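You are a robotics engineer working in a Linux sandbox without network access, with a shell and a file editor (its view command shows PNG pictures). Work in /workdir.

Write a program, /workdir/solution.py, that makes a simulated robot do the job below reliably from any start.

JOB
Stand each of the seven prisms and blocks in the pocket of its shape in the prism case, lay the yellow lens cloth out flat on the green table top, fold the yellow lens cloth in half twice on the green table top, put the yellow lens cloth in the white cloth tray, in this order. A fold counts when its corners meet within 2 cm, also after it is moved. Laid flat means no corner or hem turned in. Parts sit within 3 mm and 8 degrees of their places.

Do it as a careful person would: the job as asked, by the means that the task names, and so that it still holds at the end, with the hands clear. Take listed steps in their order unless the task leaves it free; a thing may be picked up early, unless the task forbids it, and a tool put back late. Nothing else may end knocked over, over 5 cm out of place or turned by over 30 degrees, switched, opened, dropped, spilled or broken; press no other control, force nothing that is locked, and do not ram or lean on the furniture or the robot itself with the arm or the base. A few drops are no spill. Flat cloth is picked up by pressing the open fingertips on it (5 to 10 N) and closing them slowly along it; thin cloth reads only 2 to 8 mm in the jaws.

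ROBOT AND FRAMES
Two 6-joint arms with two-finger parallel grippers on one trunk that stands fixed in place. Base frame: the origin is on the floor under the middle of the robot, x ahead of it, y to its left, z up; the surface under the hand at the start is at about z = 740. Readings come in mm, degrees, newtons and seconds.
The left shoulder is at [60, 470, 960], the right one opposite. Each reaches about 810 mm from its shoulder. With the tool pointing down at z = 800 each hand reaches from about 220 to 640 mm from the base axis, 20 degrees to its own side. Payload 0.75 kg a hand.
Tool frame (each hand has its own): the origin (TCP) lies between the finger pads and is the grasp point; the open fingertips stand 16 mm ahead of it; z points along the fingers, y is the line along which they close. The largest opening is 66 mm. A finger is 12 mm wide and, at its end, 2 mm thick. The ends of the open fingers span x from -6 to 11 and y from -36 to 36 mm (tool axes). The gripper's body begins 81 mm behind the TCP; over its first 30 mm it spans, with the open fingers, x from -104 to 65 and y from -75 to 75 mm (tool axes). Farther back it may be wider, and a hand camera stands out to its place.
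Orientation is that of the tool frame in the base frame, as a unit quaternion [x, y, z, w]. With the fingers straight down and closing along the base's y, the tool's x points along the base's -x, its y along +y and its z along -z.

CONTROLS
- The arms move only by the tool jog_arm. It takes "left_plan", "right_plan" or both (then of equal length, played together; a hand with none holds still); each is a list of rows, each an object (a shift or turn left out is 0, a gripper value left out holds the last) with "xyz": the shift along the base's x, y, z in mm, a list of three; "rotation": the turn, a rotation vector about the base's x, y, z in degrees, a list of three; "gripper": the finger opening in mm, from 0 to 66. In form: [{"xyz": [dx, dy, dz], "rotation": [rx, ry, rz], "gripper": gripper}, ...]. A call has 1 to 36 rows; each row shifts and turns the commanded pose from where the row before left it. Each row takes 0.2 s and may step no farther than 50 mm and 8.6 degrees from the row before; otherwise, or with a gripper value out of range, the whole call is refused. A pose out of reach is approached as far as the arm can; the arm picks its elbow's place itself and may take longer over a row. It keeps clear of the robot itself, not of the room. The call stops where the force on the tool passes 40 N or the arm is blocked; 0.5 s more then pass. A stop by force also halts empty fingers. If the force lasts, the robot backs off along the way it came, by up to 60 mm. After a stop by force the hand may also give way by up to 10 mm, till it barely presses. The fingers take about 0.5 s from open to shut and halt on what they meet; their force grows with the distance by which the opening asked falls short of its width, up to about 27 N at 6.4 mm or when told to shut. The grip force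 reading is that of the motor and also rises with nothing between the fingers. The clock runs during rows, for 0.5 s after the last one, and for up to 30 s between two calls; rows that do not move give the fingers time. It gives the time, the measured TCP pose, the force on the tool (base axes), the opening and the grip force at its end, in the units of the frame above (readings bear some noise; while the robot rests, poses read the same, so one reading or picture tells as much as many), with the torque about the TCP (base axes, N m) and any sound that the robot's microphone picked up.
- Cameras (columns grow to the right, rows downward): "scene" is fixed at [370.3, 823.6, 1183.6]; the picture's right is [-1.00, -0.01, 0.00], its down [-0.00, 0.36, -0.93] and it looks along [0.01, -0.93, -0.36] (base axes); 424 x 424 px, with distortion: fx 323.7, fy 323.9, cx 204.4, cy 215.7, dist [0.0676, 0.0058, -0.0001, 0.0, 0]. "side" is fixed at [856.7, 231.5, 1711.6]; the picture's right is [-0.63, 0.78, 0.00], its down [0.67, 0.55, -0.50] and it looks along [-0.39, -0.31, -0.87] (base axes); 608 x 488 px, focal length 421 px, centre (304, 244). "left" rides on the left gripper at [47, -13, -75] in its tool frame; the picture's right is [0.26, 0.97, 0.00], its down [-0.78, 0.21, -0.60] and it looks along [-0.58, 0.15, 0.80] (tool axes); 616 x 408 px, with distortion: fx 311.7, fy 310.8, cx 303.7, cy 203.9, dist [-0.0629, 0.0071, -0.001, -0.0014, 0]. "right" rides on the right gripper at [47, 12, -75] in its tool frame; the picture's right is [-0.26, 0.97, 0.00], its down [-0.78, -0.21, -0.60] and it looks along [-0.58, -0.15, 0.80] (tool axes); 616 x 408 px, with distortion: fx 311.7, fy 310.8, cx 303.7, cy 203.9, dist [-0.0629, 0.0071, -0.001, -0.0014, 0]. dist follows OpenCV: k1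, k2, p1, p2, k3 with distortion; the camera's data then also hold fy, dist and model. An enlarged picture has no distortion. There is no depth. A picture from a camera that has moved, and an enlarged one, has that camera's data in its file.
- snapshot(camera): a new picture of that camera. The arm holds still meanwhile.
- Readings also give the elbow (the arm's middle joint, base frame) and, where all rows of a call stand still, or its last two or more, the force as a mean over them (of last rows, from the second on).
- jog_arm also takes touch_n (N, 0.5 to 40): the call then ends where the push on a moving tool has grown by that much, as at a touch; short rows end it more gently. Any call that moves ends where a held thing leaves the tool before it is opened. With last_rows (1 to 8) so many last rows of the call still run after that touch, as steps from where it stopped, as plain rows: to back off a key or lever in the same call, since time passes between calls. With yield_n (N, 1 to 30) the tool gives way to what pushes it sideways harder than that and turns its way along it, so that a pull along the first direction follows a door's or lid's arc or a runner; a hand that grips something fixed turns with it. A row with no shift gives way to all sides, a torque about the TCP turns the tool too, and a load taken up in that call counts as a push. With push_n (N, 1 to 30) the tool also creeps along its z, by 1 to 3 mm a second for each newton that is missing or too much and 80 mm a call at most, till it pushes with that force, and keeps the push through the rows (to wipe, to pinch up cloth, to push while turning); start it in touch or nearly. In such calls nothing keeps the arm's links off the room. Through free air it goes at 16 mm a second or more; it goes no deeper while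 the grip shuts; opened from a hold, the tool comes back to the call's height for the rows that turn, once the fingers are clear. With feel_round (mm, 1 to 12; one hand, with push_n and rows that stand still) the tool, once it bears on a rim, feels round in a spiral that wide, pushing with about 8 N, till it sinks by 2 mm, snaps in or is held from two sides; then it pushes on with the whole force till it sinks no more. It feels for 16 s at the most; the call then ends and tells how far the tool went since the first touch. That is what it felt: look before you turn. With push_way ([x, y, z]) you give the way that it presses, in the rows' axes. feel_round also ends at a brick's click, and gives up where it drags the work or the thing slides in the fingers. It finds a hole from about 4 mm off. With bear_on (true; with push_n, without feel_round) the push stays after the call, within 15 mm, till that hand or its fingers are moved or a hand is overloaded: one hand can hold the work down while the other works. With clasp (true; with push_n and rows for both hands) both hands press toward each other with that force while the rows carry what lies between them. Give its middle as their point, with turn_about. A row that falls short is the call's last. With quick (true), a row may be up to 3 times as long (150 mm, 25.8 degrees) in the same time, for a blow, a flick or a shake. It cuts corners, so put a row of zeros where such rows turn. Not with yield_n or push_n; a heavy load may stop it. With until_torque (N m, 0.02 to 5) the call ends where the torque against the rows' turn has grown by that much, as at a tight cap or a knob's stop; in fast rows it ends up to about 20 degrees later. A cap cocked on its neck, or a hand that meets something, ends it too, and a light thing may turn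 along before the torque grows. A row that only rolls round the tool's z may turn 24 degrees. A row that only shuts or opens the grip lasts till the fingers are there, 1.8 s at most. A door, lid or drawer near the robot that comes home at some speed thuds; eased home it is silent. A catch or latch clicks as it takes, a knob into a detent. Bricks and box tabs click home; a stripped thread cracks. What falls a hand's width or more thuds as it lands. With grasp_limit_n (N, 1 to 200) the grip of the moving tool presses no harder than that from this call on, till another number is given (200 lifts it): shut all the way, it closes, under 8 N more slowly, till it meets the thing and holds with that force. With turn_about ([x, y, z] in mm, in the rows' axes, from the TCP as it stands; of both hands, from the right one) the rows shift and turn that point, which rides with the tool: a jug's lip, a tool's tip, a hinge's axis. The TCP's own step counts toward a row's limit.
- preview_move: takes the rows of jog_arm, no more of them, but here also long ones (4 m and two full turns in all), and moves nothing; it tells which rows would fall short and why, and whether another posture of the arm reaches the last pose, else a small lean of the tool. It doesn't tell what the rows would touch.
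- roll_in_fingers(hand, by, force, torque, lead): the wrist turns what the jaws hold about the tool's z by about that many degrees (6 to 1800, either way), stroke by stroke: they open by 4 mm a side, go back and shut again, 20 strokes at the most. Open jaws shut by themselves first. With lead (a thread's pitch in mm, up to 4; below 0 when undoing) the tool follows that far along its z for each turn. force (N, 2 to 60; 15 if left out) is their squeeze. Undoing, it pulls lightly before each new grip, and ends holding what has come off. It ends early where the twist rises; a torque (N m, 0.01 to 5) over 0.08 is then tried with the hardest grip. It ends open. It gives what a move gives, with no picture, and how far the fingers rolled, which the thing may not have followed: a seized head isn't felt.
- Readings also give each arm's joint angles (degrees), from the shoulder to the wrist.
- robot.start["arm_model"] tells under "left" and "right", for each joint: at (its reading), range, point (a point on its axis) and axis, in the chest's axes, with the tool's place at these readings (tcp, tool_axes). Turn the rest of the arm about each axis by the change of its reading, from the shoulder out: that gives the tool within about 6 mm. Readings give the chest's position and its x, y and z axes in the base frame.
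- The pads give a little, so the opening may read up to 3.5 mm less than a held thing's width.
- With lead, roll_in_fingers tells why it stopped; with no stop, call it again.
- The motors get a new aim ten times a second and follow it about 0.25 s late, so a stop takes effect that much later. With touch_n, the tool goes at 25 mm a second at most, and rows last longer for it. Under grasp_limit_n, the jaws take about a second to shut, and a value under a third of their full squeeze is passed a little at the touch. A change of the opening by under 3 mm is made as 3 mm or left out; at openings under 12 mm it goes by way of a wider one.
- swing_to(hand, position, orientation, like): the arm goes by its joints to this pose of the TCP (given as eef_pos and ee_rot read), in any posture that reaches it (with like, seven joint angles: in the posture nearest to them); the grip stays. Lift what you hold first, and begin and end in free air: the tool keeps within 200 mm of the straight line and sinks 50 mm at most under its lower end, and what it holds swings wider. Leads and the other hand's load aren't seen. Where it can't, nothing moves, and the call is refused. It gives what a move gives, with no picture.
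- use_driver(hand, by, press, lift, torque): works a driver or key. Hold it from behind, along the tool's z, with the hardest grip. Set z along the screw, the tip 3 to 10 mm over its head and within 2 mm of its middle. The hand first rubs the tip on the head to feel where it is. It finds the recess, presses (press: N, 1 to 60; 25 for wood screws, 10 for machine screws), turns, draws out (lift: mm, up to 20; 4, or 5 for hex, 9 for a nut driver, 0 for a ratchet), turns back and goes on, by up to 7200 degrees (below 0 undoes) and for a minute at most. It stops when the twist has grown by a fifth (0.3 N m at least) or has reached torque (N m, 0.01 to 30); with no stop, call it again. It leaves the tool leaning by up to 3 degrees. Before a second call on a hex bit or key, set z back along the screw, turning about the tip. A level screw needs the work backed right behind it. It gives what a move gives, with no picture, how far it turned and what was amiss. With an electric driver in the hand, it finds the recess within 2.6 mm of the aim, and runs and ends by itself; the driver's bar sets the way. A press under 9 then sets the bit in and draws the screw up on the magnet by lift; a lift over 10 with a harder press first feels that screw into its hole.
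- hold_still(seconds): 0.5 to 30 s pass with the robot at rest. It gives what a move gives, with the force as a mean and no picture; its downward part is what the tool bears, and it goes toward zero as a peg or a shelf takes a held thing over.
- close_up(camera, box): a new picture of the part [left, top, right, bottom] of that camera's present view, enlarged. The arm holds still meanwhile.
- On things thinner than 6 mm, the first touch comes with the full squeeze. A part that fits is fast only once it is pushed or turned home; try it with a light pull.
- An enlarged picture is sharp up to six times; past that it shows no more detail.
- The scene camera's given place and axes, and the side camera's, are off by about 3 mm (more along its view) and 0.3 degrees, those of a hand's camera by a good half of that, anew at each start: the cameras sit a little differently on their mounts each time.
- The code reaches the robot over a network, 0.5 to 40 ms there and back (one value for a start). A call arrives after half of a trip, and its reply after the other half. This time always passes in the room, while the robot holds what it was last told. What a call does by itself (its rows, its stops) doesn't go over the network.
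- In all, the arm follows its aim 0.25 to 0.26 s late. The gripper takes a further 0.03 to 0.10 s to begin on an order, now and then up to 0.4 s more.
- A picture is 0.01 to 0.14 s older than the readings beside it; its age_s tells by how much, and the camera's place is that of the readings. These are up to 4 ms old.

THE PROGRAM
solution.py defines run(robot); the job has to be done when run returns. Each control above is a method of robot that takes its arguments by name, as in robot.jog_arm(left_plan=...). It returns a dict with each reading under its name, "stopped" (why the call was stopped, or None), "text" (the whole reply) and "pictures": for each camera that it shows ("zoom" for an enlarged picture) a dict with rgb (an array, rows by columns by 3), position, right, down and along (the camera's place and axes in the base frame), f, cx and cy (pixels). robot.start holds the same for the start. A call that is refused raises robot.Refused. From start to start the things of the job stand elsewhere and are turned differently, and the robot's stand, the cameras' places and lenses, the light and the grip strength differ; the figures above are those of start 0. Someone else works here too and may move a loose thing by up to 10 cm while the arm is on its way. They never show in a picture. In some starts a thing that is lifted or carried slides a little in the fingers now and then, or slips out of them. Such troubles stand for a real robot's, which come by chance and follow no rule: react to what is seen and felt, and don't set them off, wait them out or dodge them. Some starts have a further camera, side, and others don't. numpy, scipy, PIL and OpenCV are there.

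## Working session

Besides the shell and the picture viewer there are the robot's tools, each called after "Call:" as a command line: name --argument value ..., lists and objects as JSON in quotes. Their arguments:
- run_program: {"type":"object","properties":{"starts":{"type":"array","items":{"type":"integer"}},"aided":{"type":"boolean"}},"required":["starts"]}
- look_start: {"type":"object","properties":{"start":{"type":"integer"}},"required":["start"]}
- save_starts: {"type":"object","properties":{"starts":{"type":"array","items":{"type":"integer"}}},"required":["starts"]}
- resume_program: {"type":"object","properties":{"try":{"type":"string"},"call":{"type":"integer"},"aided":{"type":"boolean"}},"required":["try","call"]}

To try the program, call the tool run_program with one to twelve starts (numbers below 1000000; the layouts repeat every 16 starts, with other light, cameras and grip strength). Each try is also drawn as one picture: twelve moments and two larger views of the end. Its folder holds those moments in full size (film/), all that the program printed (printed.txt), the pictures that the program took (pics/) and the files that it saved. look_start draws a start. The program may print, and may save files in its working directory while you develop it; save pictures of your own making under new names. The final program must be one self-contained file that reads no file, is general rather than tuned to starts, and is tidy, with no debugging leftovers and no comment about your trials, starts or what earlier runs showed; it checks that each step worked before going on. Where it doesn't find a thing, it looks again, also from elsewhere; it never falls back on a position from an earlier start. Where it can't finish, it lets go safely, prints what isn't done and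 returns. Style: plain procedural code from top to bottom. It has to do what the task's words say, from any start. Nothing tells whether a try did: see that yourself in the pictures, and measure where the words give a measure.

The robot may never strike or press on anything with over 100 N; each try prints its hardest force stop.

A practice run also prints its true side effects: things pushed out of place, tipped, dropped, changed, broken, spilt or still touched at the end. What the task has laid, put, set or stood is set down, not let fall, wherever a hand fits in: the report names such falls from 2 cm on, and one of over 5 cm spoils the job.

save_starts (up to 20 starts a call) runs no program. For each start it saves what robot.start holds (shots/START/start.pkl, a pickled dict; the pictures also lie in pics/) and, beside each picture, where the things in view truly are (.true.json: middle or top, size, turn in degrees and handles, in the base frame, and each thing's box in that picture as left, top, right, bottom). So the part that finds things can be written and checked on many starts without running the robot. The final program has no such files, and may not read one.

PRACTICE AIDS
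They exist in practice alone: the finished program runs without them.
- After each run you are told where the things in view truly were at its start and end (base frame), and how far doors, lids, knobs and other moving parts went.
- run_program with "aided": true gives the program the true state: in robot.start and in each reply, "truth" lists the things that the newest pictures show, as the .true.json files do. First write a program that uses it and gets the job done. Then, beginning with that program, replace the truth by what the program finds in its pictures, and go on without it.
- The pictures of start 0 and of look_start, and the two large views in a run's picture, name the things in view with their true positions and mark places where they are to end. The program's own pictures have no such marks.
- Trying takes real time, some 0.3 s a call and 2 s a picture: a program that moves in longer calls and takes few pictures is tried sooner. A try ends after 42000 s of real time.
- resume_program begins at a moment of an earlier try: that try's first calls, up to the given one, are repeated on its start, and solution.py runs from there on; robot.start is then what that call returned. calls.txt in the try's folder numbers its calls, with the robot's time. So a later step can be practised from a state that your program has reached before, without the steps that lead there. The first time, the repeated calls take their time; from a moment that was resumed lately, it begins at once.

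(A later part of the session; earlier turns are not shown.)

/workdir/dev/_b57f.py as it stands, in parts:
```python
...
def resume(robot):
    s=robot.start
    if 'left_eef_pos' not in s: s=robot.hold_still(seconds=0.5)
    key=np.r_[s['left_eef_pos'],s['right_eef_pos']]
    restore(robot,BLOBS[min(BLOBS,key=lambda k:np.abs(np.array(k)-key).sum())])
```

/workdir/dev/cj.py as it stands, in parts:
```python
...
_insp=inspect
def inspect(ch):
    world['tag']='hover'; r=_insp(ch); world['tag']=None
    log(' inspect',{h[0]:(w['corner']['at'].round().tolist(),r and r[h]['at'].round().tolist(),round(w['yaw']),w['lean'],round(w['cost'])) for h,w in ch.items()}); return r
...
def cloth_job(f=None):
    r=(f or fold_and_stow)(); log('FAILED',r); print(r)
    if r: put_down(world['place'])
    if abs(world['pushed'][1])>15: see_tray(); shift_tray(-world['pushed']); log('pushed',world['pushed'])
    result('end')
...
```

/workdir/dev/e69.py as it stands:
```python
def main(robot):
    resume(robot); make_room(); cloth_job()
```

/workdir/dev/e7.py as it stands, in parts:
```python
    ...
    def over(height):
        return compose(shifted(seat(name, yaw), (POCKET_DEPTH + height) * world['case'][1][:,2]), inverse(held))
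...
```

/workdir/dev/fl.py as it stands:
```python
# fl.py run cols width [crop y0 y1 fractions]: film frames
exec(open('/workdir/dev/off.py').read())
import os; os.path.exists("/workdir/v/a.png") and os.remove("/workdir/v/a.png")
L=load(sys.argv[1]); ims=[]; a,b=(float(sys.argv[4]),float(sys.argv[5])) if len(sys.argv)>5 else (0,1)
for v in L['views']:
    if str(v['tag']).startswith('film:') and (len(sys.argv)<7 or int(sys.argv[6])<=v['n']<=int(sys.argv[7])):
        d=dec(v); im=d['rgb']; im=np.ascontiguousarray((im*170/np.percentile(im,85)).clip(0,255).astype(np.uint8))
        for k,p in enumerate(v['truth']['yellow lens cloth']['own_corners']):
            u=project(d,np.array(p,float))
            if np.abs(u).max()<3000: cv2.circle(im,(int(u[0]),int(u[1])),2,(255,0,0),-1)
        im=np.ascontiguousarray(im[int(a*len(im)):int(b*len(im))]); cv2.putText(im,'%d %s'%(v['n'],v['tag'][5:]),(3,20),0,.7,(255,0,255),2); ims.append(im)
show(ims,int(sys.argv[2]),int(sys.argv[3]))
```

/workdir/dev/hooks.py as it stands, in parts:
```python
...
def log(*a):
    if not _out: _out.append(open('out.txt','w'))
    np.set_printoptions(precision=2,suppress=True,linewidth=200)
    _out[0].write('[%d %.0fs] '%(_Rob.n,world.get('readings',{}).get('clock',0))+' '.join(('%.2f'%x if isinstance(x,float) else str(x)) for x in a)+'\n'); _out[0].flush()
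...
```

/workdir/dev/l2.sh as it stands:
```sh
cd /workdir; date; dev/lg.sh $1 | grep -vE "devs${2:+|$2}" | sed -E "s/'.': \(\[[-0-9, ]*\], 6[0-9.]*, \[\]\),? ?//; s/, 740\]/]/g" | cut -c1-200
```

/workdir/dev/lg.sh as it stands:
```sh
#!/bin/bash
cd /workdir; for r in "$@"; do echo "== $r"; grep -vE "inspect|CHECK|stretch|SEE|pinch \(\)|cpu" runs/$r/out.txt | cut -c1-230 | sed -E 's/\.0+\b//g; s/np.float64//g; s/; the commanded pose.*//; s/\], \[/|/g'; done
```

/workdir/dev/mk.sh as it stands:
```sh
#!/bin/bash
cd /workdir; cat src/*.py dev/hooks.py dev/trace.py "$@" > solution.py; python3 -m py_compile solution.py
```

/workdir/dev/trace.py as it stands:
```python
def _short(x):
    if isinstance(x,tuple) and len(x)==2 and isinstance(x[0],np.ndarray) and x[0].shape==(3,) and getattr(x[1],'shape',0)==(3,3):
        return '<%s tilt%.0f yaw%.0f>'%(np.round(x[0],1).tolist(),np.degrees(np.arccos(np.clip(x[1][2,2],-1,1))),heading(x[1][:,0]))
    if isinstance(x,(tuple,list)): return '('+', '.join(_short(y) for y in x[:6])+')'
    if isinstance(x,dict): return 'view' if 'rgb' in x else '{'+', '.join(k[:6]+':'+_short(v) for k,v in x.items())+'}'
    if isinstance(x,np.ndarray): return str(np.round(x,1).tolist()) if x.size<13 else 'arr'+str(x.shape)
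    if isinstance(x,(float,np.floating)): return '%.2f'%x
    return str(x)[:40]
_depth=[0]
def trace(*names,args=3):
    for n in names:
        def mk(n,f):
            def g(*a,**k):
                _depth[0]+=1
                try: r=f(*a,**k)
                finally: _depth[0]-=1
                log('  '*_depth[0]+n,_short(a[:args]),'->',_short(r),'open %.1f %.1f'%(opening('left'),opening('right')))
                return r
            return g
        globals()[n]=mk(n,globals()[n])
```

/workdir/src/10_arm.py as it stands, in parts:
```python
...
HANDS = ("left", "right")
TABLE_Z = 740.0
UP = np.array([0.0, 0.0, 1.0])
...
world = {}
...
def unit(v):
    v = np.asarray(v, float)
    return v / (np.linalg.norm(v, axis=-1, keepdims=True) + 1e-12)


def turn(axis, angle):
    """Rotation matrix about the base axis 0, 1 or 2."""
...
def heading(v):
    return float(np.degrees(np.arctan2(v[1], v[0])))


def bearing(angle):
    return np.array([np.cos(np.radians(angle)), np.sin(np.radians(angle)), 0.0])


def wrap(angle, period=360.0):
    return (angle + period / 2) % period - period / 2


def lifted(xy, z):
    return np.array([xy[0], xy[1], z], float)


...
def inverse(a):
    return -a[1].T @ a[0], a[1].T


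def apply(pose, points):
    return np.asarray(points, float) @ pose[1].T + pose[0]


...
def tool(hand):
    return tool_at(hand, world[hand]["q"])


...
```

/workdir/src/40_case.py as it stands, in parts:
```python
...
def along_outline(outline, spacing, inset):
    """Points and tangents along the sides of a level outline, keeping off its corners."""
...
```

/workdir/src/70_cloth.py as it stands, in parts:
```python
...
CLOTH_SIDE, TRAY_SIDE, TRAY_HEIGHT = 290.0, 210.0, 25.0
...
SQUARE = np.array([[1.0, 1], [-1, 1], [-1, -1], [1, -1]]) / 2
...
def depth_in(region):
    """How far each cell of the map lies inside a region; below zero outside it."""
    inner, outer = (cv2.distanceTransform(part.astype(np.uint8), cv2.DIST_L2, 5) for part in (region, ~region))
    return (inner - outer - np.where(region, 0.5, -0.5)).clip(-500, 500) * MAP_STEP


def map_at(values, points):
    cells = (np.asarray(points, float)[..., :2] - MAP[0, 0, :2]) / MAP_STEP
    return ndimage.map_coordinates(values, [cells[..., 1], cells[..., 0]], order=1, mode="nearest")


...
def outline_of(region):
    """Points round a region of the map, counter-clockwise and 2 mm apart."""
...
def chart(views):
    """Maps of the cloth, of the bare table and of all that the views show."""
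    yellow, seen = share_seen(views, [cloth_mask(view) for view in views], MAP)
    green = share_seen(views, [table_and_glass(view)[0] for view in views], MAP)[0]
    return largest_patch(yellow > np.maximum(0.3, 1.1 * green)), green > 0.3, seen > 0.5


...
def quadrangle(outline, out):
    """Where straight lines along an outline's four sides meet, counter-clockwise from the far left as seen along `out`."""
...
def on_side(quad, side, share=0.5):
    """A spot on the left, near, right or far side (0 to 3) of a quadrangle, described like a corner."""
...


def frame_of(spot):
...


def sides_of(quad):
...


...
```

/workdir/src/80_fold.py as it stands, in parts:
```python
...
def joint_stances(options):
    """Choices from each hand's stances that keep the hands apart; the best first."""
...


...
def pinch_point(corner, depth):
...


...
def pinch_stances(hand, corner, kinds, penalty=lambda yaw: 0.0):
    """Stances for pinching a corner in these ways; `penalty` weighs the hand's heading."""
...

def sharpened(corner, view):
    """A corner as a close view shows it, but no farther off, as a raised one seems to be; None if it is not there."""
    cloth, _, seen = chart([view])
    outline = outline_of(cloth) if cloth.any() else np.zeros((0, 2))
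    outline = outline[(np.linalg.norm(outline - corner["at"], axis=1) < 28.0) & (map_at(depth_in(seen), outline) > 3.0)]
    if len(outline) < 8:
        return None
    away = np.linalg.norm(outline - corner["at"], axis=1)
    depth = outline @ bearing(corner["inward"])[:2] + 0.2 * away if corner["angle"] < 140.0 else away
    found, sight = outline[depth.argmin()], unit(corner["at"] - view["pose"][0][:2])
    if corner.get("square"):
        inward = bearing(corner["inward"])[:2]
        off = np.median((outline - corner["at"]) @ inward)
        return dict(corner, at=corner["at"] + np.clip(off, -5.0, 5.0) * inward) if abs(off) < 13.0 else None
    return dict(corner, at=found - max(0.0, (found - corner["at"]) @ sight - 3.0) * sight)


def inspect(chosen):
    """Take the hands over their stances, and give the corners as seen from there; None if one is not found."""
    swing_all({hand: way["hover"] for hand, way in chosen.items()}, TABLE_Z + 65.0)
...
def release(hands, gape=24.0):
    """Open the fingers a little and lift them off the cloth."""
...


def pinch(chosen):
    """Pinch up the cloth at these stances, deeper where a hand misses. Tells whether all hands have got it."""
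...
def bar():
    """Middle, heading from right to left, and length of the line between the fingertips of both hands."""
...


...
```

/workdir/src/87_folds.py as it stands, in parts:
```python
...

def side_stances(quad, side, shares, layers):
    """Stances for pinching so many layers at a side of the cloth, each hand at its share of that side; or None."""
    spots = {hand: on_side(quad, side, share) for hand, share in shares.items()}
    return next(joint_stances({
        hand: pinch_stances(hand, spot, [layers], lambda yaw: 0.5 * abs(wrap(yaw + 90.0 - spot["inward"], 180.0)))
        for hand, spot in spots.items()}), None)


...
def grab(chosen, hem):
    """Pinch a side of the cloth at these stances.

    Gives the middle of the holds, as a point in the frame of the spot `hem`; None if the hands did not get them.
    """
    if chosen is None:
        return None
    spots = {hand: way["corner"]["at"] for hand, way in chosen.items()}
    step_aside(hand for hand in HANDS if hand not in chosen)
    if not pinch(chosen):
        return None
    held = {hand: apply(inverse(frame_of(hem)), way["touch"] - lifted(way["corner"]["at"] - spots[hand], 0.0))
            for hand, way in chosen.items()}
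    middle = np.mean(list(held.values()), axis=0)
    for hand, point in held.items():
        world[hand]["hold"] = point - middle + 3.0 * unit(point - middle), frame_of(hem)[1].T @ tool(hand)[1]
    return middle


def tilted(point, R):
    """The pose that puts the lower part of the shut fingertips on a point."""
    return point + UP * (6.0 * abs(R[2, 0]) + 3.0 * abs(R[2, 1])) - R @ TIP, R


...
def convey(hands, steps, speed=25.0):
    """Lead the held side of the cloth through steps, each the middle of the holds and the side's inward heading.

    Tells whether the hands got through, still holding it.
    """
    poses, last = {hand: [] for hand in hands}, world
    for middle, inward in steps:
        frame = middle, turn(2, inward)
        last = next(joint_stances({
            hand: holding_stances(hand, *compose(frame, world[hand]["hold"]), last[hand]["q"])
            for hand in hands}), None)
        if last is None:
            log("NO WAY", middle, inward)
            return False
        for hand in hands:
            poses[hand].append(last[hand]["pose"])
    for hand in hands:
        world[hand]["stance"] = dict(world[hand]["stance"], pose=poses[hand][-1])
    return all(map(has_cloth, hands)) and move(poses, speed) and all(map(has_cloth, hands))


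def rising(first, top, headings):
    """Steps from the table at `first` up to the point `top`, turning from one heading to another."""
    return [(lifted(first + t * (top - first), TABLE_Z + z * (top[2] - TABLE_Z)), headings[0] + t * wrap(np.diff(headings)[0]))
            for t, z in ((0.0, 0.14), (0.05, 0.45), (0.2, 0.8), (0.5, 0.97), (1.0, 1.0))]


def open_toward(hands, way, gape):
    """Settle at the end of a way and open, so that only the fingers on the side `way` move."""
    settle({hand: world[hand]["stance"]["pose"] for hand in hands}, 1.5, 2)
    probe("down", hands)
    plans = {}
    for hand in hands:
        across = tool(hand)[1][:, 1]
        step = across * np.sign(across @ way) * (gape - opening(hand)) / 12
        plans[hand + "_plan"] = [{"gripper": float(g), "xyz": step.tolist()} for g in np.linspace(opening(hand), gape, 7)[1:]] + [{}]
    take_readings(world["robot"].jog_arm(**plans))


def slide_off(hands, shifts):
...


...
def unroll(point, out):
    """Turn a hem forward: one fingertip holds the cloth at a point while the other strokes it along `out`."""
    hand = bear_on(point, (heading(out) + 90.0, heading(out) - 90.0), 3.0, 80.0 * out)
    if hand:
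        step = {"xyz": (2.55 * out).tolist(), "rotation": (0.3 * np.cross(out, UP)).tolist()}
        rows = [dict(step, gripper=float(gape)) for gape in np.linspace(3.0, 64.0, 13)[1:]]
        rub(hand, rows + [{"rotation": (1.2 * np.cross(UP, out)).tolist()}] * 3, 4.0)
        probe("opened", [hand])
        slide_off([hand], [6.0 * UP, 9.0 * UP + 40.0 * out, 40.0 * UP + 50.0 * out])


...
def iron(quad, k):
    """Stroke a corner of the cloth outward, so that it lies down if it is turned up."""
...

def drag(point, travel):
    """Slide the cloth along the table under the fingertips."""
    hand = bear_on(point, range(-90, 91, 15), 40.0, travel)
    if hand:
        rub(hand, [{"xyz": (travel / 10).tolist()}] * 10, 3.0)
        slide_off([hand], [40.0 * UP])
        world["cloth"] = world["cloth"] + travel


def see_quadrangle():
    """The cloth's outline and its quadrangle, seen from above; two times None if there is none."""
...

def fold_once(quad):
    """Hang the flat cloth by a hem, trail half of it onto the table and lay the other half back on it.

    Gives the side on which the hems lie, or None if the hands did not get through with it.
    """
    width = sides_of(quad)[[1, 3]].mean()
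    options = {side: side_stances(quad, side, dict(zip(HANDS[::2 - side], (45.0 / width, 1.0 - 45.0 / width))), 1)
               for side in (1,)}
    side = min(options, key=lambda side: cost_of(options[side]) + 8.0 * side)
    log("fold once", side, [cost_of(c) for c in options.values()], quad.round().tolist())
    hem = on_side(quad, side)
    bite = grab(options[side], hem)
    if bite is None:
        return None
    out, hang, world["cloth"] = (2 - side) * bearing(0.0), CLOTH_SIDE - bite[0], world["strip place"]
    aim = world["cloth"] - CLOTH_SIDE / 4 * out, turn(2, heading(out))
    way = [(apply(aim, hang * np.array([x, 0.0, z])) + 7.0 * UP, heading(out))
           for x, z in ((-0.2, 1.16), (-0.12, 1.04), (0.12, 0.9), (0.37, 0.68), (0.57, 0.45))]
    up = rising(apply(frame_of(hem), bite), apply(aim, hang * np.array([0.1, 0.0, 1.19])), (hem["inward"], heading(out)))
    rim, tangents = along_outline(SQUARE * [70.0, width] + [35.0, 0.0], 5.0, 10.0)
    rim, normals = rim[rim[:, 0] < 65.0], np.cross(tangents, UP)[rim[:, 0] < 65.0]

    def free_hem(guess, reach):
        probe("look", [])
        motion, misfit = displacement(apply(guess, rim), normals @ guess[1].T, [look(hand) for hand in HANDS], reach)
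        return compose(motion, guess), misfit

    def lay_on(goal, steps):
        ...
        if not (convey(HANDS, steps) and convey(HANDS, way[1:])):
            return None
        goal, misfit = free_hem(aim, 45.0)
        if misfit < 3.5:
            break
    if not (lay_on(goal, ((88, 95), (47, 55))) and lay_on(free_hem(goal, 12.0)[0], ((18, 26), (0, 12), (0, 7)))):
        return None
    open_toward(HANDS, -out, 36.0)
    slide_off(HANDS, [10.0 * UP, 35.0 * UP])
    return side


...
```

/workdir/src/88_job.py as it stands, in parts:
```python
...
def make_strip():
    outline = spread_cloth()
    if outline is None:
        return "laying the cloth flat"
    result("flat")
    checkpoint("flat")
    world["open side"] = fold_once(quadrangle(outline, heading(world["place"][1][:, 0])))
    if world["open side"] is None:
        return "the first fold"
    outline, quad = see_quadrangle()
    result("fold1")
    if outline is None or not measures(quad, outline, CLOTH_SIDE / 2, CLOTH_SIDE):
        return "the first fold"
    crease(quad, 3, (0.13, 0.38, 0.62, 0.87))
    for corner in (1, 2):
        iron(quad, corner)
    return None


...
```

```bash
cd /workdir && python3 - <<'E'
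import re
p='src/80_fold.py'; s=open(p).read()
a=s.index('def sharpened'); b=s.index('def inspect')
s=s[:a]+'''def sharpened(corner, view):
    """A corner as a close view shows it, but no farther off, as a raised one seems to be; None if it is not there."""
    cloth, green, seen = chart([view])
    outline, inward = outline_of(cloth) if cloth.any() else np.zeros((0, 2)), bearing(corner["inward"])[:2]
    outline = outline[(np.linalg.norm(outline - corner["at"], axis=1) < 28.0) & (map_at(depth_in(seen), outline) > 3.0)]
    if corner.get("square"):
        if map_at(green, [corner["at"] + 16.0 * inward])[0] or map_at(cloth, [corner["at"] - 20.0 * inward])[0]:
            return None
        off = np.median((outline - corner["at"]) @ inward) if len(outline) >= 8 else 0.0
        return dict(corner, at=corner["at"] + np.clip(off, -5.0, 5.0) * (abs(off) < 13.0) * inward)
    if len(outline) < 8:
        return None
    away = np.linalg.norm(outline - corner["at"], axis=1)
    found = outline[(outline @ inward + 0.2 * away if corner["angle"] < 140.0 else away).argmin()]
    sight = unit(corner["at"] - view["pose"][0][:2])
    return dict(corner, at=found - max(0.0, (found - corner["at"]) @ sight - 3.0) * sight)


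'''+s[b:]
open(p,'w').write(s)
p='src/87_folds.py'; s=open(p).read()
a=s.index('def side_stances'); b=s.index('def tilted')
s=s[:a]+'''def hem_stances(quad, side):
    """Stances for both hands on the near or far hem of the flat cloth, a little inside its corners; or None."""
    share = 45.0 / sides_of(quad)[side]
    spots = dict(zip(HANDS[::2 - side], (on_side(quad, side, share), on_side(quad, side, 1.0 - share))))
    return next(joint_stances({
        hand: pinch_stances(hand, spot, [1], lambda yaw: 0.5 * abs(wrap(yaw + 90.0 - spot["inward"], 180.0)))
        for hand, spot in spots.items()}), None)


def cost_of(chosen):
    return np.inf if chosen is None else sum(way["cost"] for way in chosen.values())


def easier_hem(quad):
    """The near or the far side of the flat cloth, whichever the hands take more easily, and their stances there."""
    options = {side: hem_stances(quad, side) for side in (1, 3)}
    log("hems", [cost_of(c) for c in options.values()], quad.round().tolist())
    return min(options.items(), key=lambda option: cost_of(option[1]))


def grab(chosen, hem, over):
    """Pinch a hem at these stances, to lay it down as it lies now or turned over.

    Gives the middle of the holds in the frame of the hem as it will lie; None if the hands did not get them.
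    """
    if chosen is None:
        return None
    spots, frame = {hand: way["corner"]["at"] for hand, way in chosen.items()}, frame_of(hem)
    if not pinch(chosen):
        return None
    held = {hand: apply(inverse(frame), way["touch"] - lifted(way["corner"]["at"] - spots[hand], 0.0)) * [1, 1 - 2 * over, 1]
            for hand, way in chosen.items()}
    middle = np.mean(list(held.values()), axis=0)
    for hand, point in held.items():
        world[hand]["hold"] = point - middle + 3.0 * unit(point - middle), turn(2, 180.0 * over) @ frame[1].T @ tool(hand)[1]
    return middle


'''+s[b:]
a=s.index('def rising'); b=s.index('def open_toward')
s=s[:a]+'''def rising(top, inward):
    """Steps from where the hands hold a hem up to the point `top`, turning it to an inward heading."""
    first, across, _ = bar()
    swivel = wrap(inward + 90.0 - across, 180.0)
    return [(lifted(first + t * (top - first), TABLE_Z + z * (top[2] - TABLE_Z)), inward - (1.0 - t) * swivel)
            for t, z in ((0.0, 0.14), (0.05, 0.45), (0.2, 0.8), (0.5, 0.97), (1.0, 1.0))]


'''+s[b:]
a=s.index('def fold_once'); b=s.index('    rim, tangents = along_outline(SQUARE * [70.0')
s=s[:a]+'''def fold_once(quad):
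    """Hang the flat cloth by a hem, trail half of it away onto the table and lay the other half back on it.

    Tells whether the hands got through with it.
    """
    width, (side, chosen) = sides_of(quad)[[1, 3]].mean(), easier_hem(quad)
    bite = grab(chosen, on_side(quad, side), side == 3)
    if bite is None:
        return False
    out, hang, world["cloth"] = bearing(0.0), CLOTH_SIDE - bite[0], world["strip place"]
    aim = world["cloth"] - CLOTH_SIDE / 4 * out, np.eye(3)
    way = [(apply(aim, hang * np.array([x, 0.0, z])) + 7.0 * UP, 0.0)
           for x, z in ((-0.2, 1.16), (-0.12, 1.04), (0.12, 0.9), (0.37, 0.68), (0.57, 0.45))]
    up = rising(apply(aim, hang * np.array([0.1, 0.0, 1.19])), 0.0)
'''+s[b:]
a=s.index('def fold_once'); b=s.index('def arc')
t=s[a:b].replace('return None','return False').replace('    slide_off(HANDS, [10.0 * UP, 35.0 * UP])\n    return side','    return slide_off(HANDS, [10.0 * UP, 35.0 * UP])')
s=s[:a]+t+s[b:]
open(p,'w').write(s)
p='src/88_job.py'; s=open(p).read()
s=s.replace('''    world["open side"] = fold_once(quadrangle(outline, heading(world["place"][1][:, 0])))
    if world["open side"] is None:''','''    if not fold_once(quadrangle(outline, 0.0)):''')
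open(p,'w').write(s)
p='dev/cj.py'; s=open(p).read()
s=s.replace("    if abs(world['pushed'][1])>15:","    if not r and abs(world['pushed'][1])>15:")
open(p,'w').write(s)
E
python3 dev/blobs.py flat 080_start57; cp dev/_blob.py dev/_b57f.py; cat dev/blobs.py; dev/mk.sh dev/_b57f.py dev/cj.py dev/e69.py
```

```text
080_start57 call 121
# blobs.py ckpt run... : several checkpoints, told apart by clock and pose
import sys,pickle,zlib,base64
B={}
for r in sys.argv[2:]:
    c=pickle.load(open(f'/workdir/runs/{r}/log.pkl','rb'))['ckpt'][sys.argv[1]]; w=pickle.loads(c[1])['readings']
    B[tuple(map(float,list(w['left_eef_pos'])+list(w['right_eef_pos'])))]=base64.b64encode(zlib.compress(pickle.dumps(c))).decode(); print(r,'call',c[0])
open('/workdir/dev/_blob.py','w').write('BLOBS=%r\n'%B+'''
def resume(robot):
    s=robot.start
    if 'left_eef_pos' not in s: s=robot.hold_still(seconds=0.5)
    key=np.r_[s['left_eef_pos'],s['right_eef_pos']]
    restore(robot,BLOBS[min(BLOBS,key=lambda k:np.abs(np.array(k)-key).sum())])
''')
```

Call:
resume_program --try "080_start57" --call 121 --aided true

```text
start 57: the program ran to its end; ended at 288 s after 37 calls; force stops 0; side effects: optics tray was pushed out of place; picture: runs/081_start57/film.png
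truly, at the start (base frame, mm): prism case middle [569.0, 392.0, 749.0], turned -59.0 degrees; triangular prism middle [315.0, 281.0, 761.0], turned 114.0 degrees; half round block middle [309.0, 476.0, 761.0], turned -99.0 degrees; right angle prism middle [373.0, 485.0, 761.0], turned -81.0 degrees; oblong block middle [304.0, 396.0, 761.0], turned -11.0 degrees; round rod lens middle [386.0, 278.0, 761.0], turned 14.0 degrees; splitter cube middle [367.0, 428.0, 761.0], turned -71.0 degrees; trapezoid prism middle [366.0, 366.0, 761.0], turned -103.0 degrees; yellow lens cloth middle [656.0, -263.0, 757.0], its own corners [[602.0, -205.0, 741.0], [672.0, -231.0, 741.0], [726.0, -388.0, 741.0], [670.0, -214.0, 746.0]], 20% lying open; green table top top [635.0, 350.0, 740.0], turned -90.0 degrees; white cloth tray inside top [387.0, -147.0, 743.0], turned -72.0 degrees; white cloth tray middle [387.0, -147.0, 752.0], turned -72.0 degrees; black pad middle [337.0, 400.0, 743.0], turned -91.0 degrees
truly, at the end (base frame, mm): prism case middle [569.0, 392.0, 749.0], turned -59.0 degrees; triangular prism middle [315.0, 281.0, 761.0], turned 114.0 degrees; half round block middle [309.0, 476.0, 761.0], turned -99.0 degrees; right angle prism middle [373.0, 485.0, 761.0], turned -81.0 degrees; oblong block middle [304.0, 396.0, 761.0], turned -11.0 degrees; round rod lens middle [386.0, 278.0, 761.0], turned 14.0 degrees; splitter cube middle [367.0, 428.0, 761.0], turned -71.0 degrees; trapezoid prism middle [366.0, 366.0, 761.0], turned -103.0 degrees; yellow lens cloth middle [366.0, -51.0, 744.0], its own corners [[304.0, -179.0, 774.0], [410.0, 69.0, 747.0], [292.0, 95.0, 746.0], [285.0, -176.0, 741.0]], 46% lying open; green table top top [635.0, 350.0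, 740.0], turned -90.0 degrees; white cloth tray inside top [438.0, -502.0, 743.0], turned -68.0 degrees
the first fold
```

```bash
cd /workdir && dev/l2.sh 081_start57; python3 dev/fl.py 081_start57 6 300
```

```text
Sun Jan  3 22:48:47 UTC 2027
== 081_start57
[124 238s] RES flat max 407 []
[124 238s] hems [(57.30238587135782), (20.226310882378794)] [[559, 100|270, 140|241, -146|521, -186]]
[132 250s] PINCH r 1 13 off 0 lean 15 ang 180 r 571 k0 d45 z7 open 2.20 touch [31. -4.] pin [ 20. -10.]
[132 250s] PINCH l 1 13 off 10 lean 30 ang 180 r 643 k1 d42 z0 open 7.20 touch [29.  7.] pin [17.  8.]
[132 250s]   grab () -> [29.9, -1.5, 0] open 7.2 2.2
[136 260s]    displacement [12.36 12.62 -7.84] 55 85 7.63
[136 260s]    true [[444, -193, 869|432, 54, 893|289, 95, 745|283, -179, 741]]
[140 267s]    displacement [25.27 16.03 -6.37] 50 85 5.14
[140 267s]    true [[450, -188, 880|434, 51, 898|293, 92, 743|299, -178, 741]]
[144 275s]    displacement [22.49 17.96 -6.61] 50 85 6.35
[144 275s]    true [[448, -189, 881|436, 49, 906|297, 95, 746|296, -177, 741]]
[147 277s]    displacement [ 6.21 -0.72 -3.  ] 36 85 8.28
[147 277s]    true [[379, -182, 808|402, 51, 831|296, 95, 746|295, -177, 741]]
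[153 281s]   probe down [[333, -166, 755|368, 54, 783|292, 95, 746|287, -176, 741]] {'l': ([357, 50, 749], 7.4), 'r': ([325, -142, 748], 2.2)}
[155 285s] fold_once () -> True open 36.4 36.2
[158 288s] RES fold1 max 276 ['3/0: -19 +3 -33']
[158 288s] MEASURES [128. 279. 133. 292.] 20
[158 288s]    verdict False true 121
[158 288s] FAILED the first fold
[158 288s] RES end max 276 ['3/0: -19 +3 -33']
```

View /workdir/v/a.png

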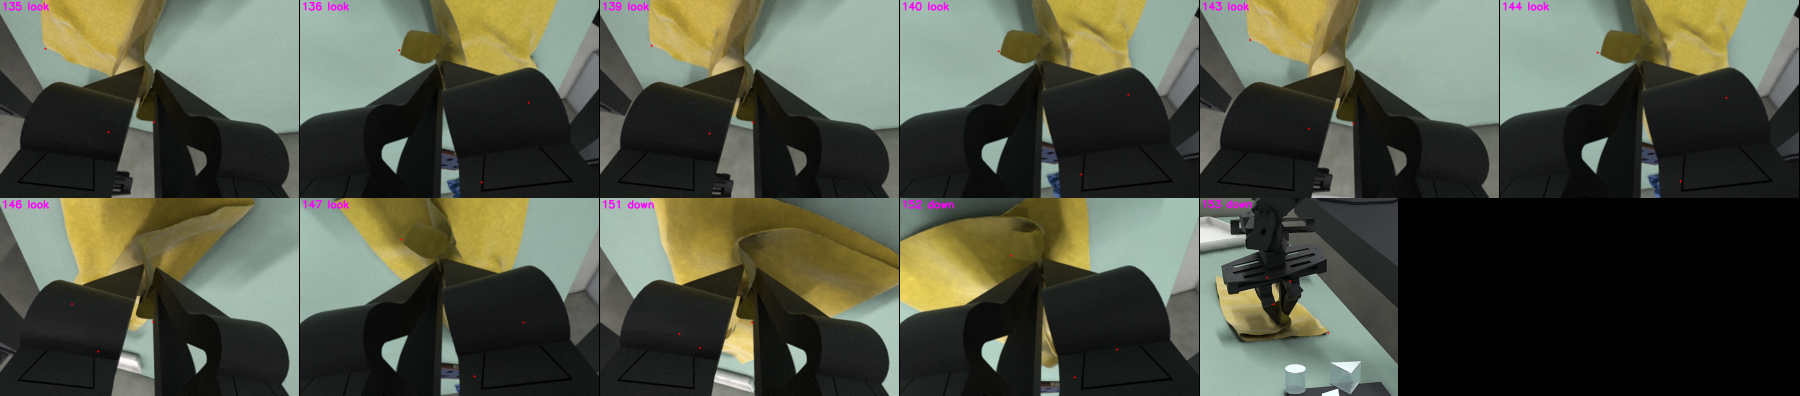

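```bash
cd /workdir && for r in $(ls -d runs/0[4-8]*); do o=$(grep -E "PINCH . 1 |RES (fold1|creased1)" $r/out.txt 2>/dev/null | sed -E 's/^\[[0-9]+ [0-9]+s\] //; s/ ang 180//; s/PINCH //; s/RES //; s/max [0-9]+ //; s/\.0+\b//g; s/ +/ /g; s/ pin .*//' | tr '\n' '|' | cut -c1-330); [ -n "$o" ] && echo "$o" | grep -q touch && echo "${r#runs/} $o"; done | tail -42
```

```text
069_start37 l 1 13 off -20 lean 47 r 423 k1 d51 z0 open 2.10 touch [ 31. -12.]|r 1 13 off -20 lean -30 r 413 k0 d45 z0 open 1.90 touch [ 31. -10.]|fold1 ['2/1: -10 +10 -1', '3/0: -4 +3 -1']|creased1 ['2/1: -10 +10 -1', '3/0: -4 +4 +0']|
071_start37 r 1 13 off 0 lean 15 r 605 k3 d39 z10 open 1.90 touch [30. -3.]|l 1 13 off 0 lean 15 r 599 k2 d42 z13 open 2.10 touch [33. 3.]|fold1 ['2/1: -3 -10 +1', '3/0: -12 +7 +4']|creased1 ['2/1: -3 -10 +1', '3/0: -12 +8 +4']|
072_start37 r 1 13 off 0 lean 15 r 606 k3 d40 z10 open 2.10 touch [33. -3.]|l 1 13 off 0 lean 15 r 599 k2 d41 z13 open 1.90 touch [31. 4.]|fold1 ['2/1: +12 +5 +10', '3/0: -18 +6 +4']|creased1 ['2/1: +13 +6 +9', '3/0: -13 +9 +5']|
073_start37 r 1 13 off 0 lean 15 r 606 k3 d40 z10 open 1.90 touch [35. -3.]|l 1 13 off 0 lean 15 r 598 k2 d40 z13 open 1.90 touch [33. 4.]|fold1 ['2/1: -3 -9 +1', '3/0: -14 +9 +4']|creased1 ['2/1: -3 -9 +1', '3/0: -14 +10 +5']|
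077_start54 r 1 13 off 0 lean 30 r 624 k3 d43 z9 open 1.80 touch [30. -6.]|l 1 13 off 0 lean 30 r 621 k2 d28 z13 open 2.30 touch [31. 6.]|fold1 ['2/1: -1 +2 +0', '3/0: -14 +3 +9']|creased1 ['2/1: -1 +2 +0', '3/0: -9 +7 +5']|
077_start56 l 1 13 off -10 lean -15 r 428 k0 d42 z0 open 1.80 touch [33. -6.]|r 1 13 off 0 lean 0 r 433 k1 d29 z0 open 1.80 touch [34. 1.]|fold1 ['2/1: -29 -16 +11', '3/0: +6 +10 -7']|creased1 ['2/1: -28 -18 +11', '3/0: +6 +10 -7']|
077_start57 r 1 13 off 0 lean 15 r 572 k0 d47 z7 open 2.20 touch [33. -2.]|l 1 13 off 10 lean 30 r 643 k1 d41 z0 open 2.20 touch [30. 7.]|fold1 ['2/1: +4 +18 -10', '3/0: +7 +7 -5']|creased1 ['2/1: +4 +18 -10', '3/0: +8 +7 -7']|
081_start57 r 1 13 off 0 lean 15 r 571 k0 d45 z7 open 2.20 touch [31. -4.]|l 1 13 off 10 lean 30 r 643 k1 d42 z0 open 7.20 touch [29. 7.]|fold1 ['3/0: -19 +3 -33']|
```

```bash
cd /workdir && cat dev/e67.py | head -30; python3 - <<'E'
p='/workdir/src/87_folds.py'; s=open(p).read()
s=s.replace('''    if not pinch(chosen):
        return None
    held =''','''    if not pinch(chosen):
        return None
    if max(map(opening, HANDS)) > 3.4:
        release(HANDS, 40.0)
        return None
    held =''')
open(p,'w').write(s)
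E
cat > dev/e70.py <<'E'
def main(robot):
    resume(robot); robot.hold_still(seconds=0.5)
    outline,quad=see_quadrangle()
    iron(quad,3); iron(quad,2)
    cloth_job()
E
dev/mk.sh dev/_b57f.py dev/cj.py dev/e70.py
```

```text
def corner_of(quad,k):
    return {'at':quad[k],'inward':heading(unit(quad[k-1]-quad[k])+unit(quad[(k+1)%4]-quad[k])),'angle':90.}
def report(tag):
    outline=see_cloth(); quad=quadrangle(outline,0.); result(tag)
    cut=[((outline-quad[k])@bearing(corner_of(quad,k)['inward'])[:2]).min() for k in range(4)]
    log('REP',tag,np.round(cut),sides_of(quad).round(),TC().astype(int).tolist(),TRUTH['yellow lens cloth']['lies_open']); return outline,quad,cut
def hold(hand,point,force=8.):
    out=heading(point-world[hand]['shoulder'])
    way=stances(hand,[(point+1*UP,out+off,lean,.2*abs(off)) for off in (0,20,-20) for lean in (20,30,40,47)],46.)[0]
    swing(hand, posture_for(hand, shifted(way['pose'], 45.0 * UP)), TABLE_Z + 45.0, grip=46.); touch_down(hand,way['pose']); rub(hand,[{}],force,bear_on=True)
def main(robot):
    resume(robot); outline,quad,cut=report('flat')
    c=corner_of(quad,1); unroll(pinch_point(c,72.),-bearing(c['inward']))
    outline,quad,cut=report('flat')
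    c=corner_of(quad,1)
    for depth in (35,22):
        hand=bear_on(pinch_point(c,depth),(c['inward'],c['inward']+180),depth*.8)
        if hand: rub(hand,[{}],7.); probe('dab',[hand]); slide_off([hand],[40*UP]); probe('up',[hand])
    outline,quad,cut=report('flat')
    c=corner_of(quad,3); out=-bearing(c['inward']); c=dict(c,at=pinch_point(c,cut[3])[:2],angle=180.,square=True)
    way=pinch_stances('right',c,['nip'])[0]
    checkpoint('ear')
    step_aside(['left']); pinch({'right':way}); hold('left',pinch_point(c,230.))
    slide_off(['right'],[20*UP]); probe('nipped',['right'])
    take_readings(robot.jog_arm(right_plan=[{'gripper':0.},{},{},{}],grasp_limit_n=2.)); log('grip',opening('right'),world['readings']['right_gripper_force'])
    for k in range(4):
        slide_off(['right'],[20*out]); log('grip',opening('right'),world['readings']['right_gripper_force']); probe('pull',['right'])
    set_grips({'right':30.},2,grasp_limit_n=200.); slide_off(HANDS,[40*UP]); report('flat')
```

Call:
resume_program --try "080_start57" --call 121 --aided true

```text
start 57: the program ran to its end; ended at 390 s after 93 calls; force stops 0; side effects: optics tray was pushed out of place; picture: runs/082_start57/film.png
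truly, at the start (base frame, mm): prism case middle [569.0, 392.0, 749.0], turned -59.0 degrees; triangular prism middle [315.0, 281.0, 761.0], turned 114.0 degrees; half round block middle [309.0, 476.0, 761.0], turned -99.0 degrees; right angle prism middle [373.0, 485.0, 761.0], turned -81.0 degrees; oblong block middle [304.0, 396.0, 761.0], turned -11.0 degrees; round rod lens middle [386.0, 278.0, 761.0], turned 14.0 degrees; splitter cube middle [367.0, 428.0, 761.0], turned -71.0 degrees; trapezoid prism middle [366.0, 366.0, 761.0], turned -103.0 degrees; yellow lens cloth middle [656.0, -263.0, 757.0], its own corners [[602.0, -205.0, 741.0], [672.0, -231.0, 741.0], [726.0, -388.0, 741.0], [670.0, -214.0, 746.0]], 20% lying open; green table top top [635.0, 350.0, 740.0], turned -90.0 degrees; white cloth tray inside top [387.0, -147.0, 743.0], turned -72.0 degrees; white cloth tray middle [387.0, -147.0, 752.0], turned -72.0 degrees; black pad middle [337.0, 400.0, 743.0], turned -91.0 degrees
truly, at the end (base frame, mm): prism case middle [569.0, 392.0, 749.0], turned -59.0 degrees; triangular prism middle [315.0, 281.0, 761.0], turned 114.0 degrees; half round block middle [309.0, 476.0, 761.0], turned -99.0 degrees; right angle prism middle [373.0, 485.0, 761.0], turned -81.0 degrees; oblong block middle [304.0, 396.0, 761.0], turned -11.0 degrees; round rod lens middle [386.0, 278.0, 761.0], turned 14.0 degrees; splitter cube middle [367.0, 428.0, 761.0], turned -71.0 degrees; trapezoid prism middle [366.0, 366.0, 761.0], turned -103.0 degrees; yellow lens cloth middle [332.0, -35.0, 743.0], its own corners [[286.0, -184.0, 754.0], [347.0, 97.0, 743.0], [290.0, 122.0, 747.0], [245.0, -164.0, 741.0]], 47% lying open; green table top top [635.0, 350.0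, 740.0], turned -90.0 degrees; white cloth tray inside top [438.0, -502.0, 743.0], turned -68.0 degrees
the first fold
```

```bash
cd /workdir && dev/l2.sh 082_start57; python3 dev/fl.py 082_start57 6 300
```

```text
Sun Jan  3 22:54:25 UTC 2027
== 082_start57
[132 252s]   probe opened [[531, -189, 741|560, 97, 741|275, 134, 751|245, -149, 741]] {'r': ([496, -150], 61.7)}
[139 266s]   probe opened [[512, -199, 745|550, 88, 741|265, 128, 750|228, -156, 741]] {'r': ([283, -109, 741], 63.5)}
[143 272s] RES flat max 412 []
[143 272s] hems [inf, (15.933220103772003)] [[539, 85|253, 124|221, -165|504, -200]]
[151 284s] EARLY 2 5
[152 285s] PINCH r 1 13 off 0 lean 15 ang 180 r 550 k0 d49 z4 open 2 touch [33. -3.] pin [23. -5.]
[152 285s] PINCH l 1 13 off 10 lean 30 ang 180 r 639 k1 d42 z0 open 1.80 touch [30.  9.] pin [20.  8.]
[152 285s]   grab () -> [31.4, -3.1, 0] open 1.8 2
[156 295s]    displacement [ -5.02  23.35 -10.77] 54 85 4.28
[156 295s]    true [[437, -203, 870|424, 45, 900|309, 110, 748|258, -171, 741]]
[160 302s]    displacement [ 8.83 18.71 -8.28] 53 85 2.48
[160 302s]    true [[439, -202, 875|426, 45, 905|316, 107, 749|275, -176, 741]]
[163 305s]    displacement [ 1.75 -0.26  0.78] 36 85 0.90
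[163 305s]    true [[358, -196, 811|379, 50, 832|317, 107, 749|276, -176, 741]]
[169 308s]   probe down [[313, -188, 761|337, 49, 786|308, 109, 749|276, -177, 741]] {'l': ([334, 48, 748], 1.8), 'r': ([313, -141, 749], 2)}
[171 312s] fold_once () -> True open 35.6 36.2
[174 315s] RES fold1 max 299 ['2/1: -68 +35 -4', '3/0: -33 +13 -21']
[174 315s] MEASURES [124. 297. 138. 291.] 11
[174 315s]    verdict True true 77
[202 366s]   probe opened [[314, -181, 758|371, 95, 744|311, 121, 745|273, -166, 741]] {'l': ([339, 67, 741], 63.5)}
[210 383s]   probe opened [[284, -181, 741|347, 101, 743|290, 125, 747|249, -163, 741]] {'r': ([317, -153, 741], 63.2)}
[214 389s] RES creased1 max 306 ['2/1: -57 +25 +4', '3/0: -41 +20 -13']
[214 389s] MEASURES [122. 298. 139. 291.] 10
[214 389s]    verdict False true 62
[214 389s] FAILED the first fold
[214 389s] RES end max 306 ['2/1: -57 +25 +4', '3/0: -41 +20 -13']
```

View /workdir/v/a.png

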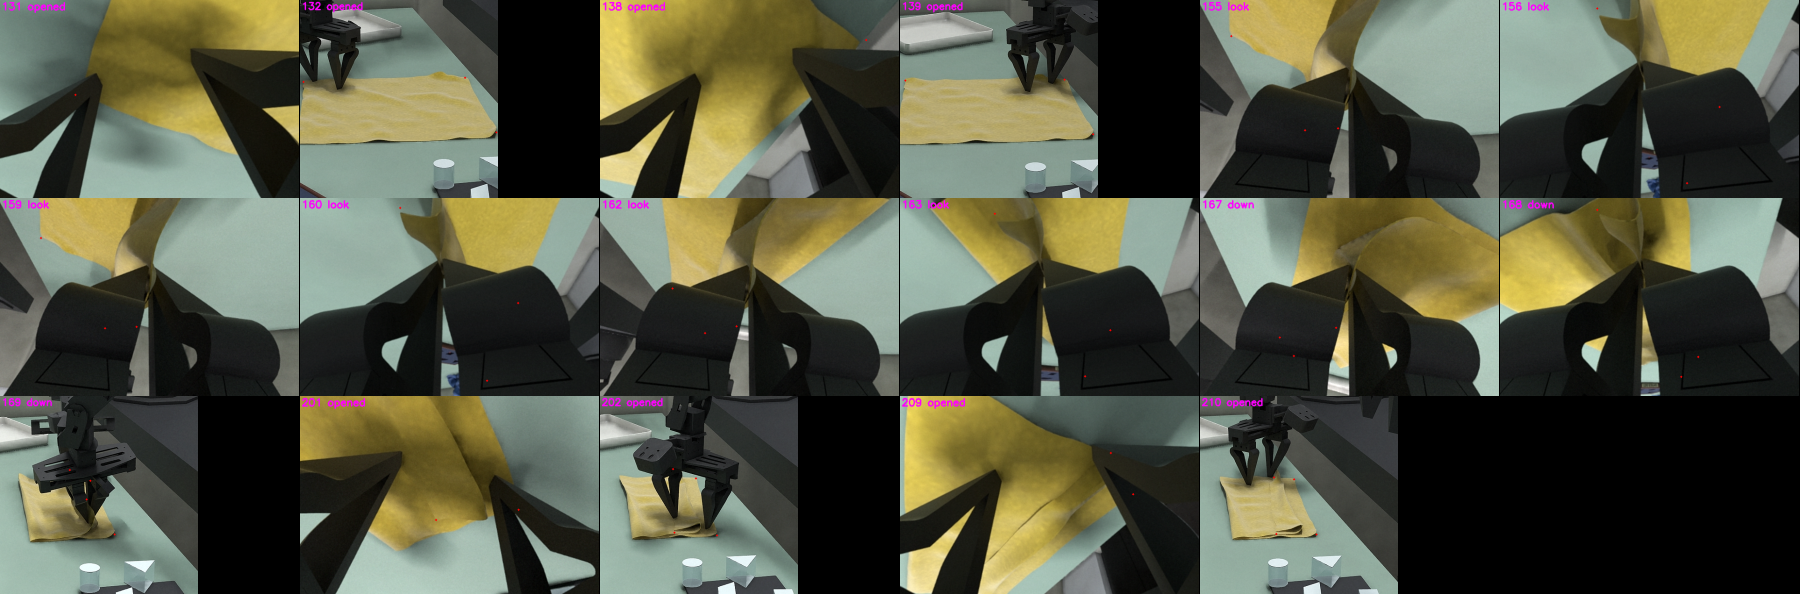

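```bash
cd /workdir && python3 - <<'E'
p='/workdir/src/87_folds.py'; s=open(p).read()
a=s.index('def hem_stances'); b=s.index('def tilted')
s=s[:a]+'''def grab(quad):
    """Pinch the near hem of the flat cloth with both hands, a little inside its corners.

    Gives the middle of the holds in the frame of that hem; None if the hands did not get clean holds.
    """
    share, frame = 45.0 / sides_of(quad)[1], frame_of(on_side(quad, 1))
    spots = {"left": on_side(quad, 1, share), "right": on_side(quad, 1, 1.0 - share)}
    chosen = next(joint_stances({
        hand: pinch_stances(hand, spot, [1], lambda yaw: 0.5 * abs(wrap(yaw + 90.0 - spot["inward"], 180.0)))
        for hand, spot in spots.items()}), None)
    log("hem", chosen and [w["cost"] for w in chosen.values()], quad.round().tolist())
    if chosen is None or not pinch(chosen):
        return None
    if max(map(opening, HANDS)) > 3.4:
        release(HANDS, 40.0)
        return None
    held = {hand: apply(inverse(frame), way["touch"] - lifted(way["corner"]["at"] - spots[hand]["at"], 0.0))
            for hand, way in chosen.items()}
    middle = np.mean(list(held.values()), axis=0)
    for hand, point in held.items():
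        world[hand]["hold"] = point - middle + 3.0 * unit(point - middle), frame[1].T @ tool(hand)[1]
    return middle


'''+s[b:]
s=s.replace('''    width, (side, chosen) = sides_of(quad)[[1, 3]].mean(), easier_hem(quad)
    bite = grab(chosen, on_side(quad, side), side == 3)
''','''    width, bite = sides_of(quad)[[1, 3]].mean(), grab(quad)
''')
s=s.replace("slide_off([hand], [6.0 * UP, 9.0 * UP + 40.0 * out, 40.0 * UP + 50.0 * out])","slide_off([hand], [40.0 * UP])").replace("3.0, 80.0 * out)","3.0, 35.0 * out)")
open(p,'w').write(s)
p='/workdir/src/88_job.py'; s=open(p).read()
s=s.replace('''    if not fold_once(quadrangle(outline, 0.0)):''','''    quad = quadrangle(outline, 0.0)
    lack = 280.0 - quad[1:3, 0].min()
    if lack > 10.0:
        drag(pinch_point(on_side(quad, 3, 0.5 + 0.15 * np.sign(quad[1, 0] - quad[2, 0])), 90.0), lack * bearing(0.0))
        outline, quad = see_quadrangle()
    if not fold_once(quad):''')
open(p,'w').write(s)
E
dev/mk.sh dev/_b57f.py dev/cj.py dev/e69.py
```

```text
(no output)
```

Call:
resume_program --try "080_start57" --call 121 --aided true

```text
start 57: the program ran to its end; ended at 429 s after 118 calls; force stops 0; side effects: optics tray was pushed out of place; picture: runs/083_start57/film.png
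truly, at the start (base frame, mm): prism case middle [569.0, 392.0, 749.0], turned -59.0 degrees; triangular prism middle [315.0, 281.0, 761.0], turned 114.0 degrees; half round block middle [309.0, 476.0, 761.0], turned -99.0 degrees; right angle prism middle [373.0, 485.0, 761.0], turned -81.0 degrees; oblong block middle [304.0, 396.0, 761.0], turned -11.0 degrees; round rod lens middle [386.0, 278.0, 761.0], turned 14.0 degrees; splitter cube middle [367.0, 428.0, 761.0], turned -71.0 degrees; trapezoid prism middle [366.0, 366.0, 761.0], turned -103.0 degrees; yellow lens cloth middle [656.0, -263.0, 757.0], its own corners [[602.0, -205.0, 741.0], [672.0, -231.0, 741.0], [726.0, -388.0, 741.0], [670.0, -214.0, 746.0]], 20% lying open; green table top top [635.0, 350.0, 740.0], turned -90.0 degrees; white cloth tray inside top [387.0, -147.0, 743.0], turned -72.0 degrees; white cloth tray middle [387.0, -147.0, 752.0], turned -72.0 degrees; black pad middle [337.0, 400.0, 743.0], turned -91.0 degrees
truly, at the end (base frame, mm): prism case middle [569.0, 392.0, 749.0], turned -59.0 degrees; triangular prism middle [315.0, 281.0, 761.0], turned 114.0 degrees; half round block middle [309.0, 476.0, 761.0], turned -99.0 degrees; right angle prism middle [373.0, 485.0, 761.0], turned -81.0 degrees; oblong block middle [304.0, 396.0, 761.0], turned -11.0 degrees; round rod lens middle [386.0, 278.0, 761.0], turned 14.0 degrees; splitter cube middle [367.0, 428.0, 761.0], turned -71.0 degrees; trapezoid prism middle [366.0, 366.0, 761.0], turned -103.0 degrees; yellow lens cloth middle [296.0, -179.0, 746.0], its own corners [[197.0, -142.0, 699.0], [285.0, -103.0, 741.0], [286.0, -105.0, 742.0], [233.0, -111.0, 741.0]], 30% lying open; green table top top [635.0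, 350.0, 740.0], turned -90.0 degrees; white cloth tray inside top [438.0, -502.0, 743.0], turned -68.0 degrees; black pad middle [337.0, 400.0, 743.0], turned -91.0 degrees
the second fold
```

```bash
cd /workdir && dev/l2.sh 083_start57; python3 dev/fl.py 083_start57 6 300
```

```text
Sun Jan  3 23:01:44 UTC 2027
== 083_start57
[124 238s] RES flat max 407 []
[130 251s] drag () -> None open 39.6 65.9
[133 254s] hem [(24.187473025786282), (3.970745727364297)] [[596, 93|310, 145|269, -136|546, -194]]
[141 268s] PINCH l 1 13 off -10 lean -15 ang 180 r 441 k2 d43 z10 open 2 touch [33. -7.] pin [ 35. -12.]
[141 268s] PINCH r 1 13 off 0 lean 0 ang 180 r 434 k3 d46 z0 open 2.20 touch [34.  2.] pin [34.  6.]
[141 268s]   grab () -> [33.4, -2.6, 0] open 2 2.2
[145 276s]    displacement [-20.6   -2.82  -0.04] 59 85 1.48
[145 276s]    true [[283, -196, 740|262, 77, 741|418, 82, 868|406, -192, 862]]
[148 279s]    displacement [-0.73  0.   -0.56] 35 85 2
[148 279s]    true [[281, -202, 740|263, 77, 741|324, 72, 803|328, -201, 796]]
[154 283s]   probe down [[281, -205, 740|262, 75, 741|274, 66, 753|274, -200, 752]] {'l': ([294, 31, 746], 2), 'r': ([295, -162, 747], 2)}
[156 287s] fold_once () -> True open 35.6 35.8
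[159 292s] RES fold1 max 281 ['2/1: +4 -2 +1', '3/0: -4 +2 +11']
[159 292s] MEASURES [142. 286. 139. 295.] 11
[159 292s]    verdict True true 12
[188 348s]   probe opened [[278, -206, 740|264, 79, 740|266, 79, 741|280, -202, 752]] {'r': ([307, 51, 743], 63.7)}
[195 361s]   probe opened [[234, -221, 741|257, 65, 741|258, 63, 742|252, -215, 741]] {'r': ([301, -167, 741], 63.5)}
[199 366s] RES creased1 max 289 ['2/1: +1 -3 +1', '3/0: +18 +8 +1']
[199 366s] MEASURES [141. 287. 141. 294.] 5
[199 366s]    verdict True true 20
[210 386s]   probe in [[233, -227, 741|255, 60, 741|256, 58, 742|251, -219, 743]] {'r': ([348, -186, 768], 65.5)}
[214 392s]   probe slid [[233, -227, 741|255, 60, 741|256, 58, 742|251, -219, 743]] {'r': ([310, -187, 768], 64.3)}
[219 404s] scooped [20.79  8.92  0.  ] 3.20
[221 404s]   probe shut [[236, -231, 741|255, 59, 741|256, 57, 742|255, -224, 743]] {'r': ([308, -203, 745], 3.2)}
[224 413s]    displacement [ -1.58 -28.06  -0.33] 13 87 5.11
[224 413s]    true [[222, -196, 887|283, -105, 741|283, -107, 742|245, -182, 888]]
[227 418s]   probe up [[222, -196, 887|283, -105, 741|283, -107, 742|245, -182, 888]] {'r': ([293, -215, 876], 2.2)}
[231 421s]   probe down [[200, -119, 732|284, -103, 741|285, -105, 742|238, -108, 741]] {'r': ([256, -141, 750], 2.2)}
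[234 423s]   probe opened [[198, -129, 720|285, -103, 741|285, -105, 742|237, -110, 741]] {'r': ([252, -149, 755], 20.2)}
[237 426s]   probe released [[197, -142, 699|285, -103, 741|286, -105, 742|233, -111, 741]] {'r': ([257, -108, 803], 20.2)}
[237 426s] fold_again () -> True open 65.7 20.2
[239 429s] RES fold2 max 106 ['2/1: +1 -2 +1', '3/0: +36 +31 +42', '3/1: -52 -8 +0', '3/2: -53 -6 -1']
[239 429s] MEASURES [230. 179. 147.  96.] 23
[239 429s]    verdict False true 106
[239 429s] FAILED the second fold
[239 429s] RES end max 106 ['2/1: +1 -2 +1', '3/0: +36 +31 +42', '3/1: -52 -8 +0', '3/2: -53 -6 -1']
```

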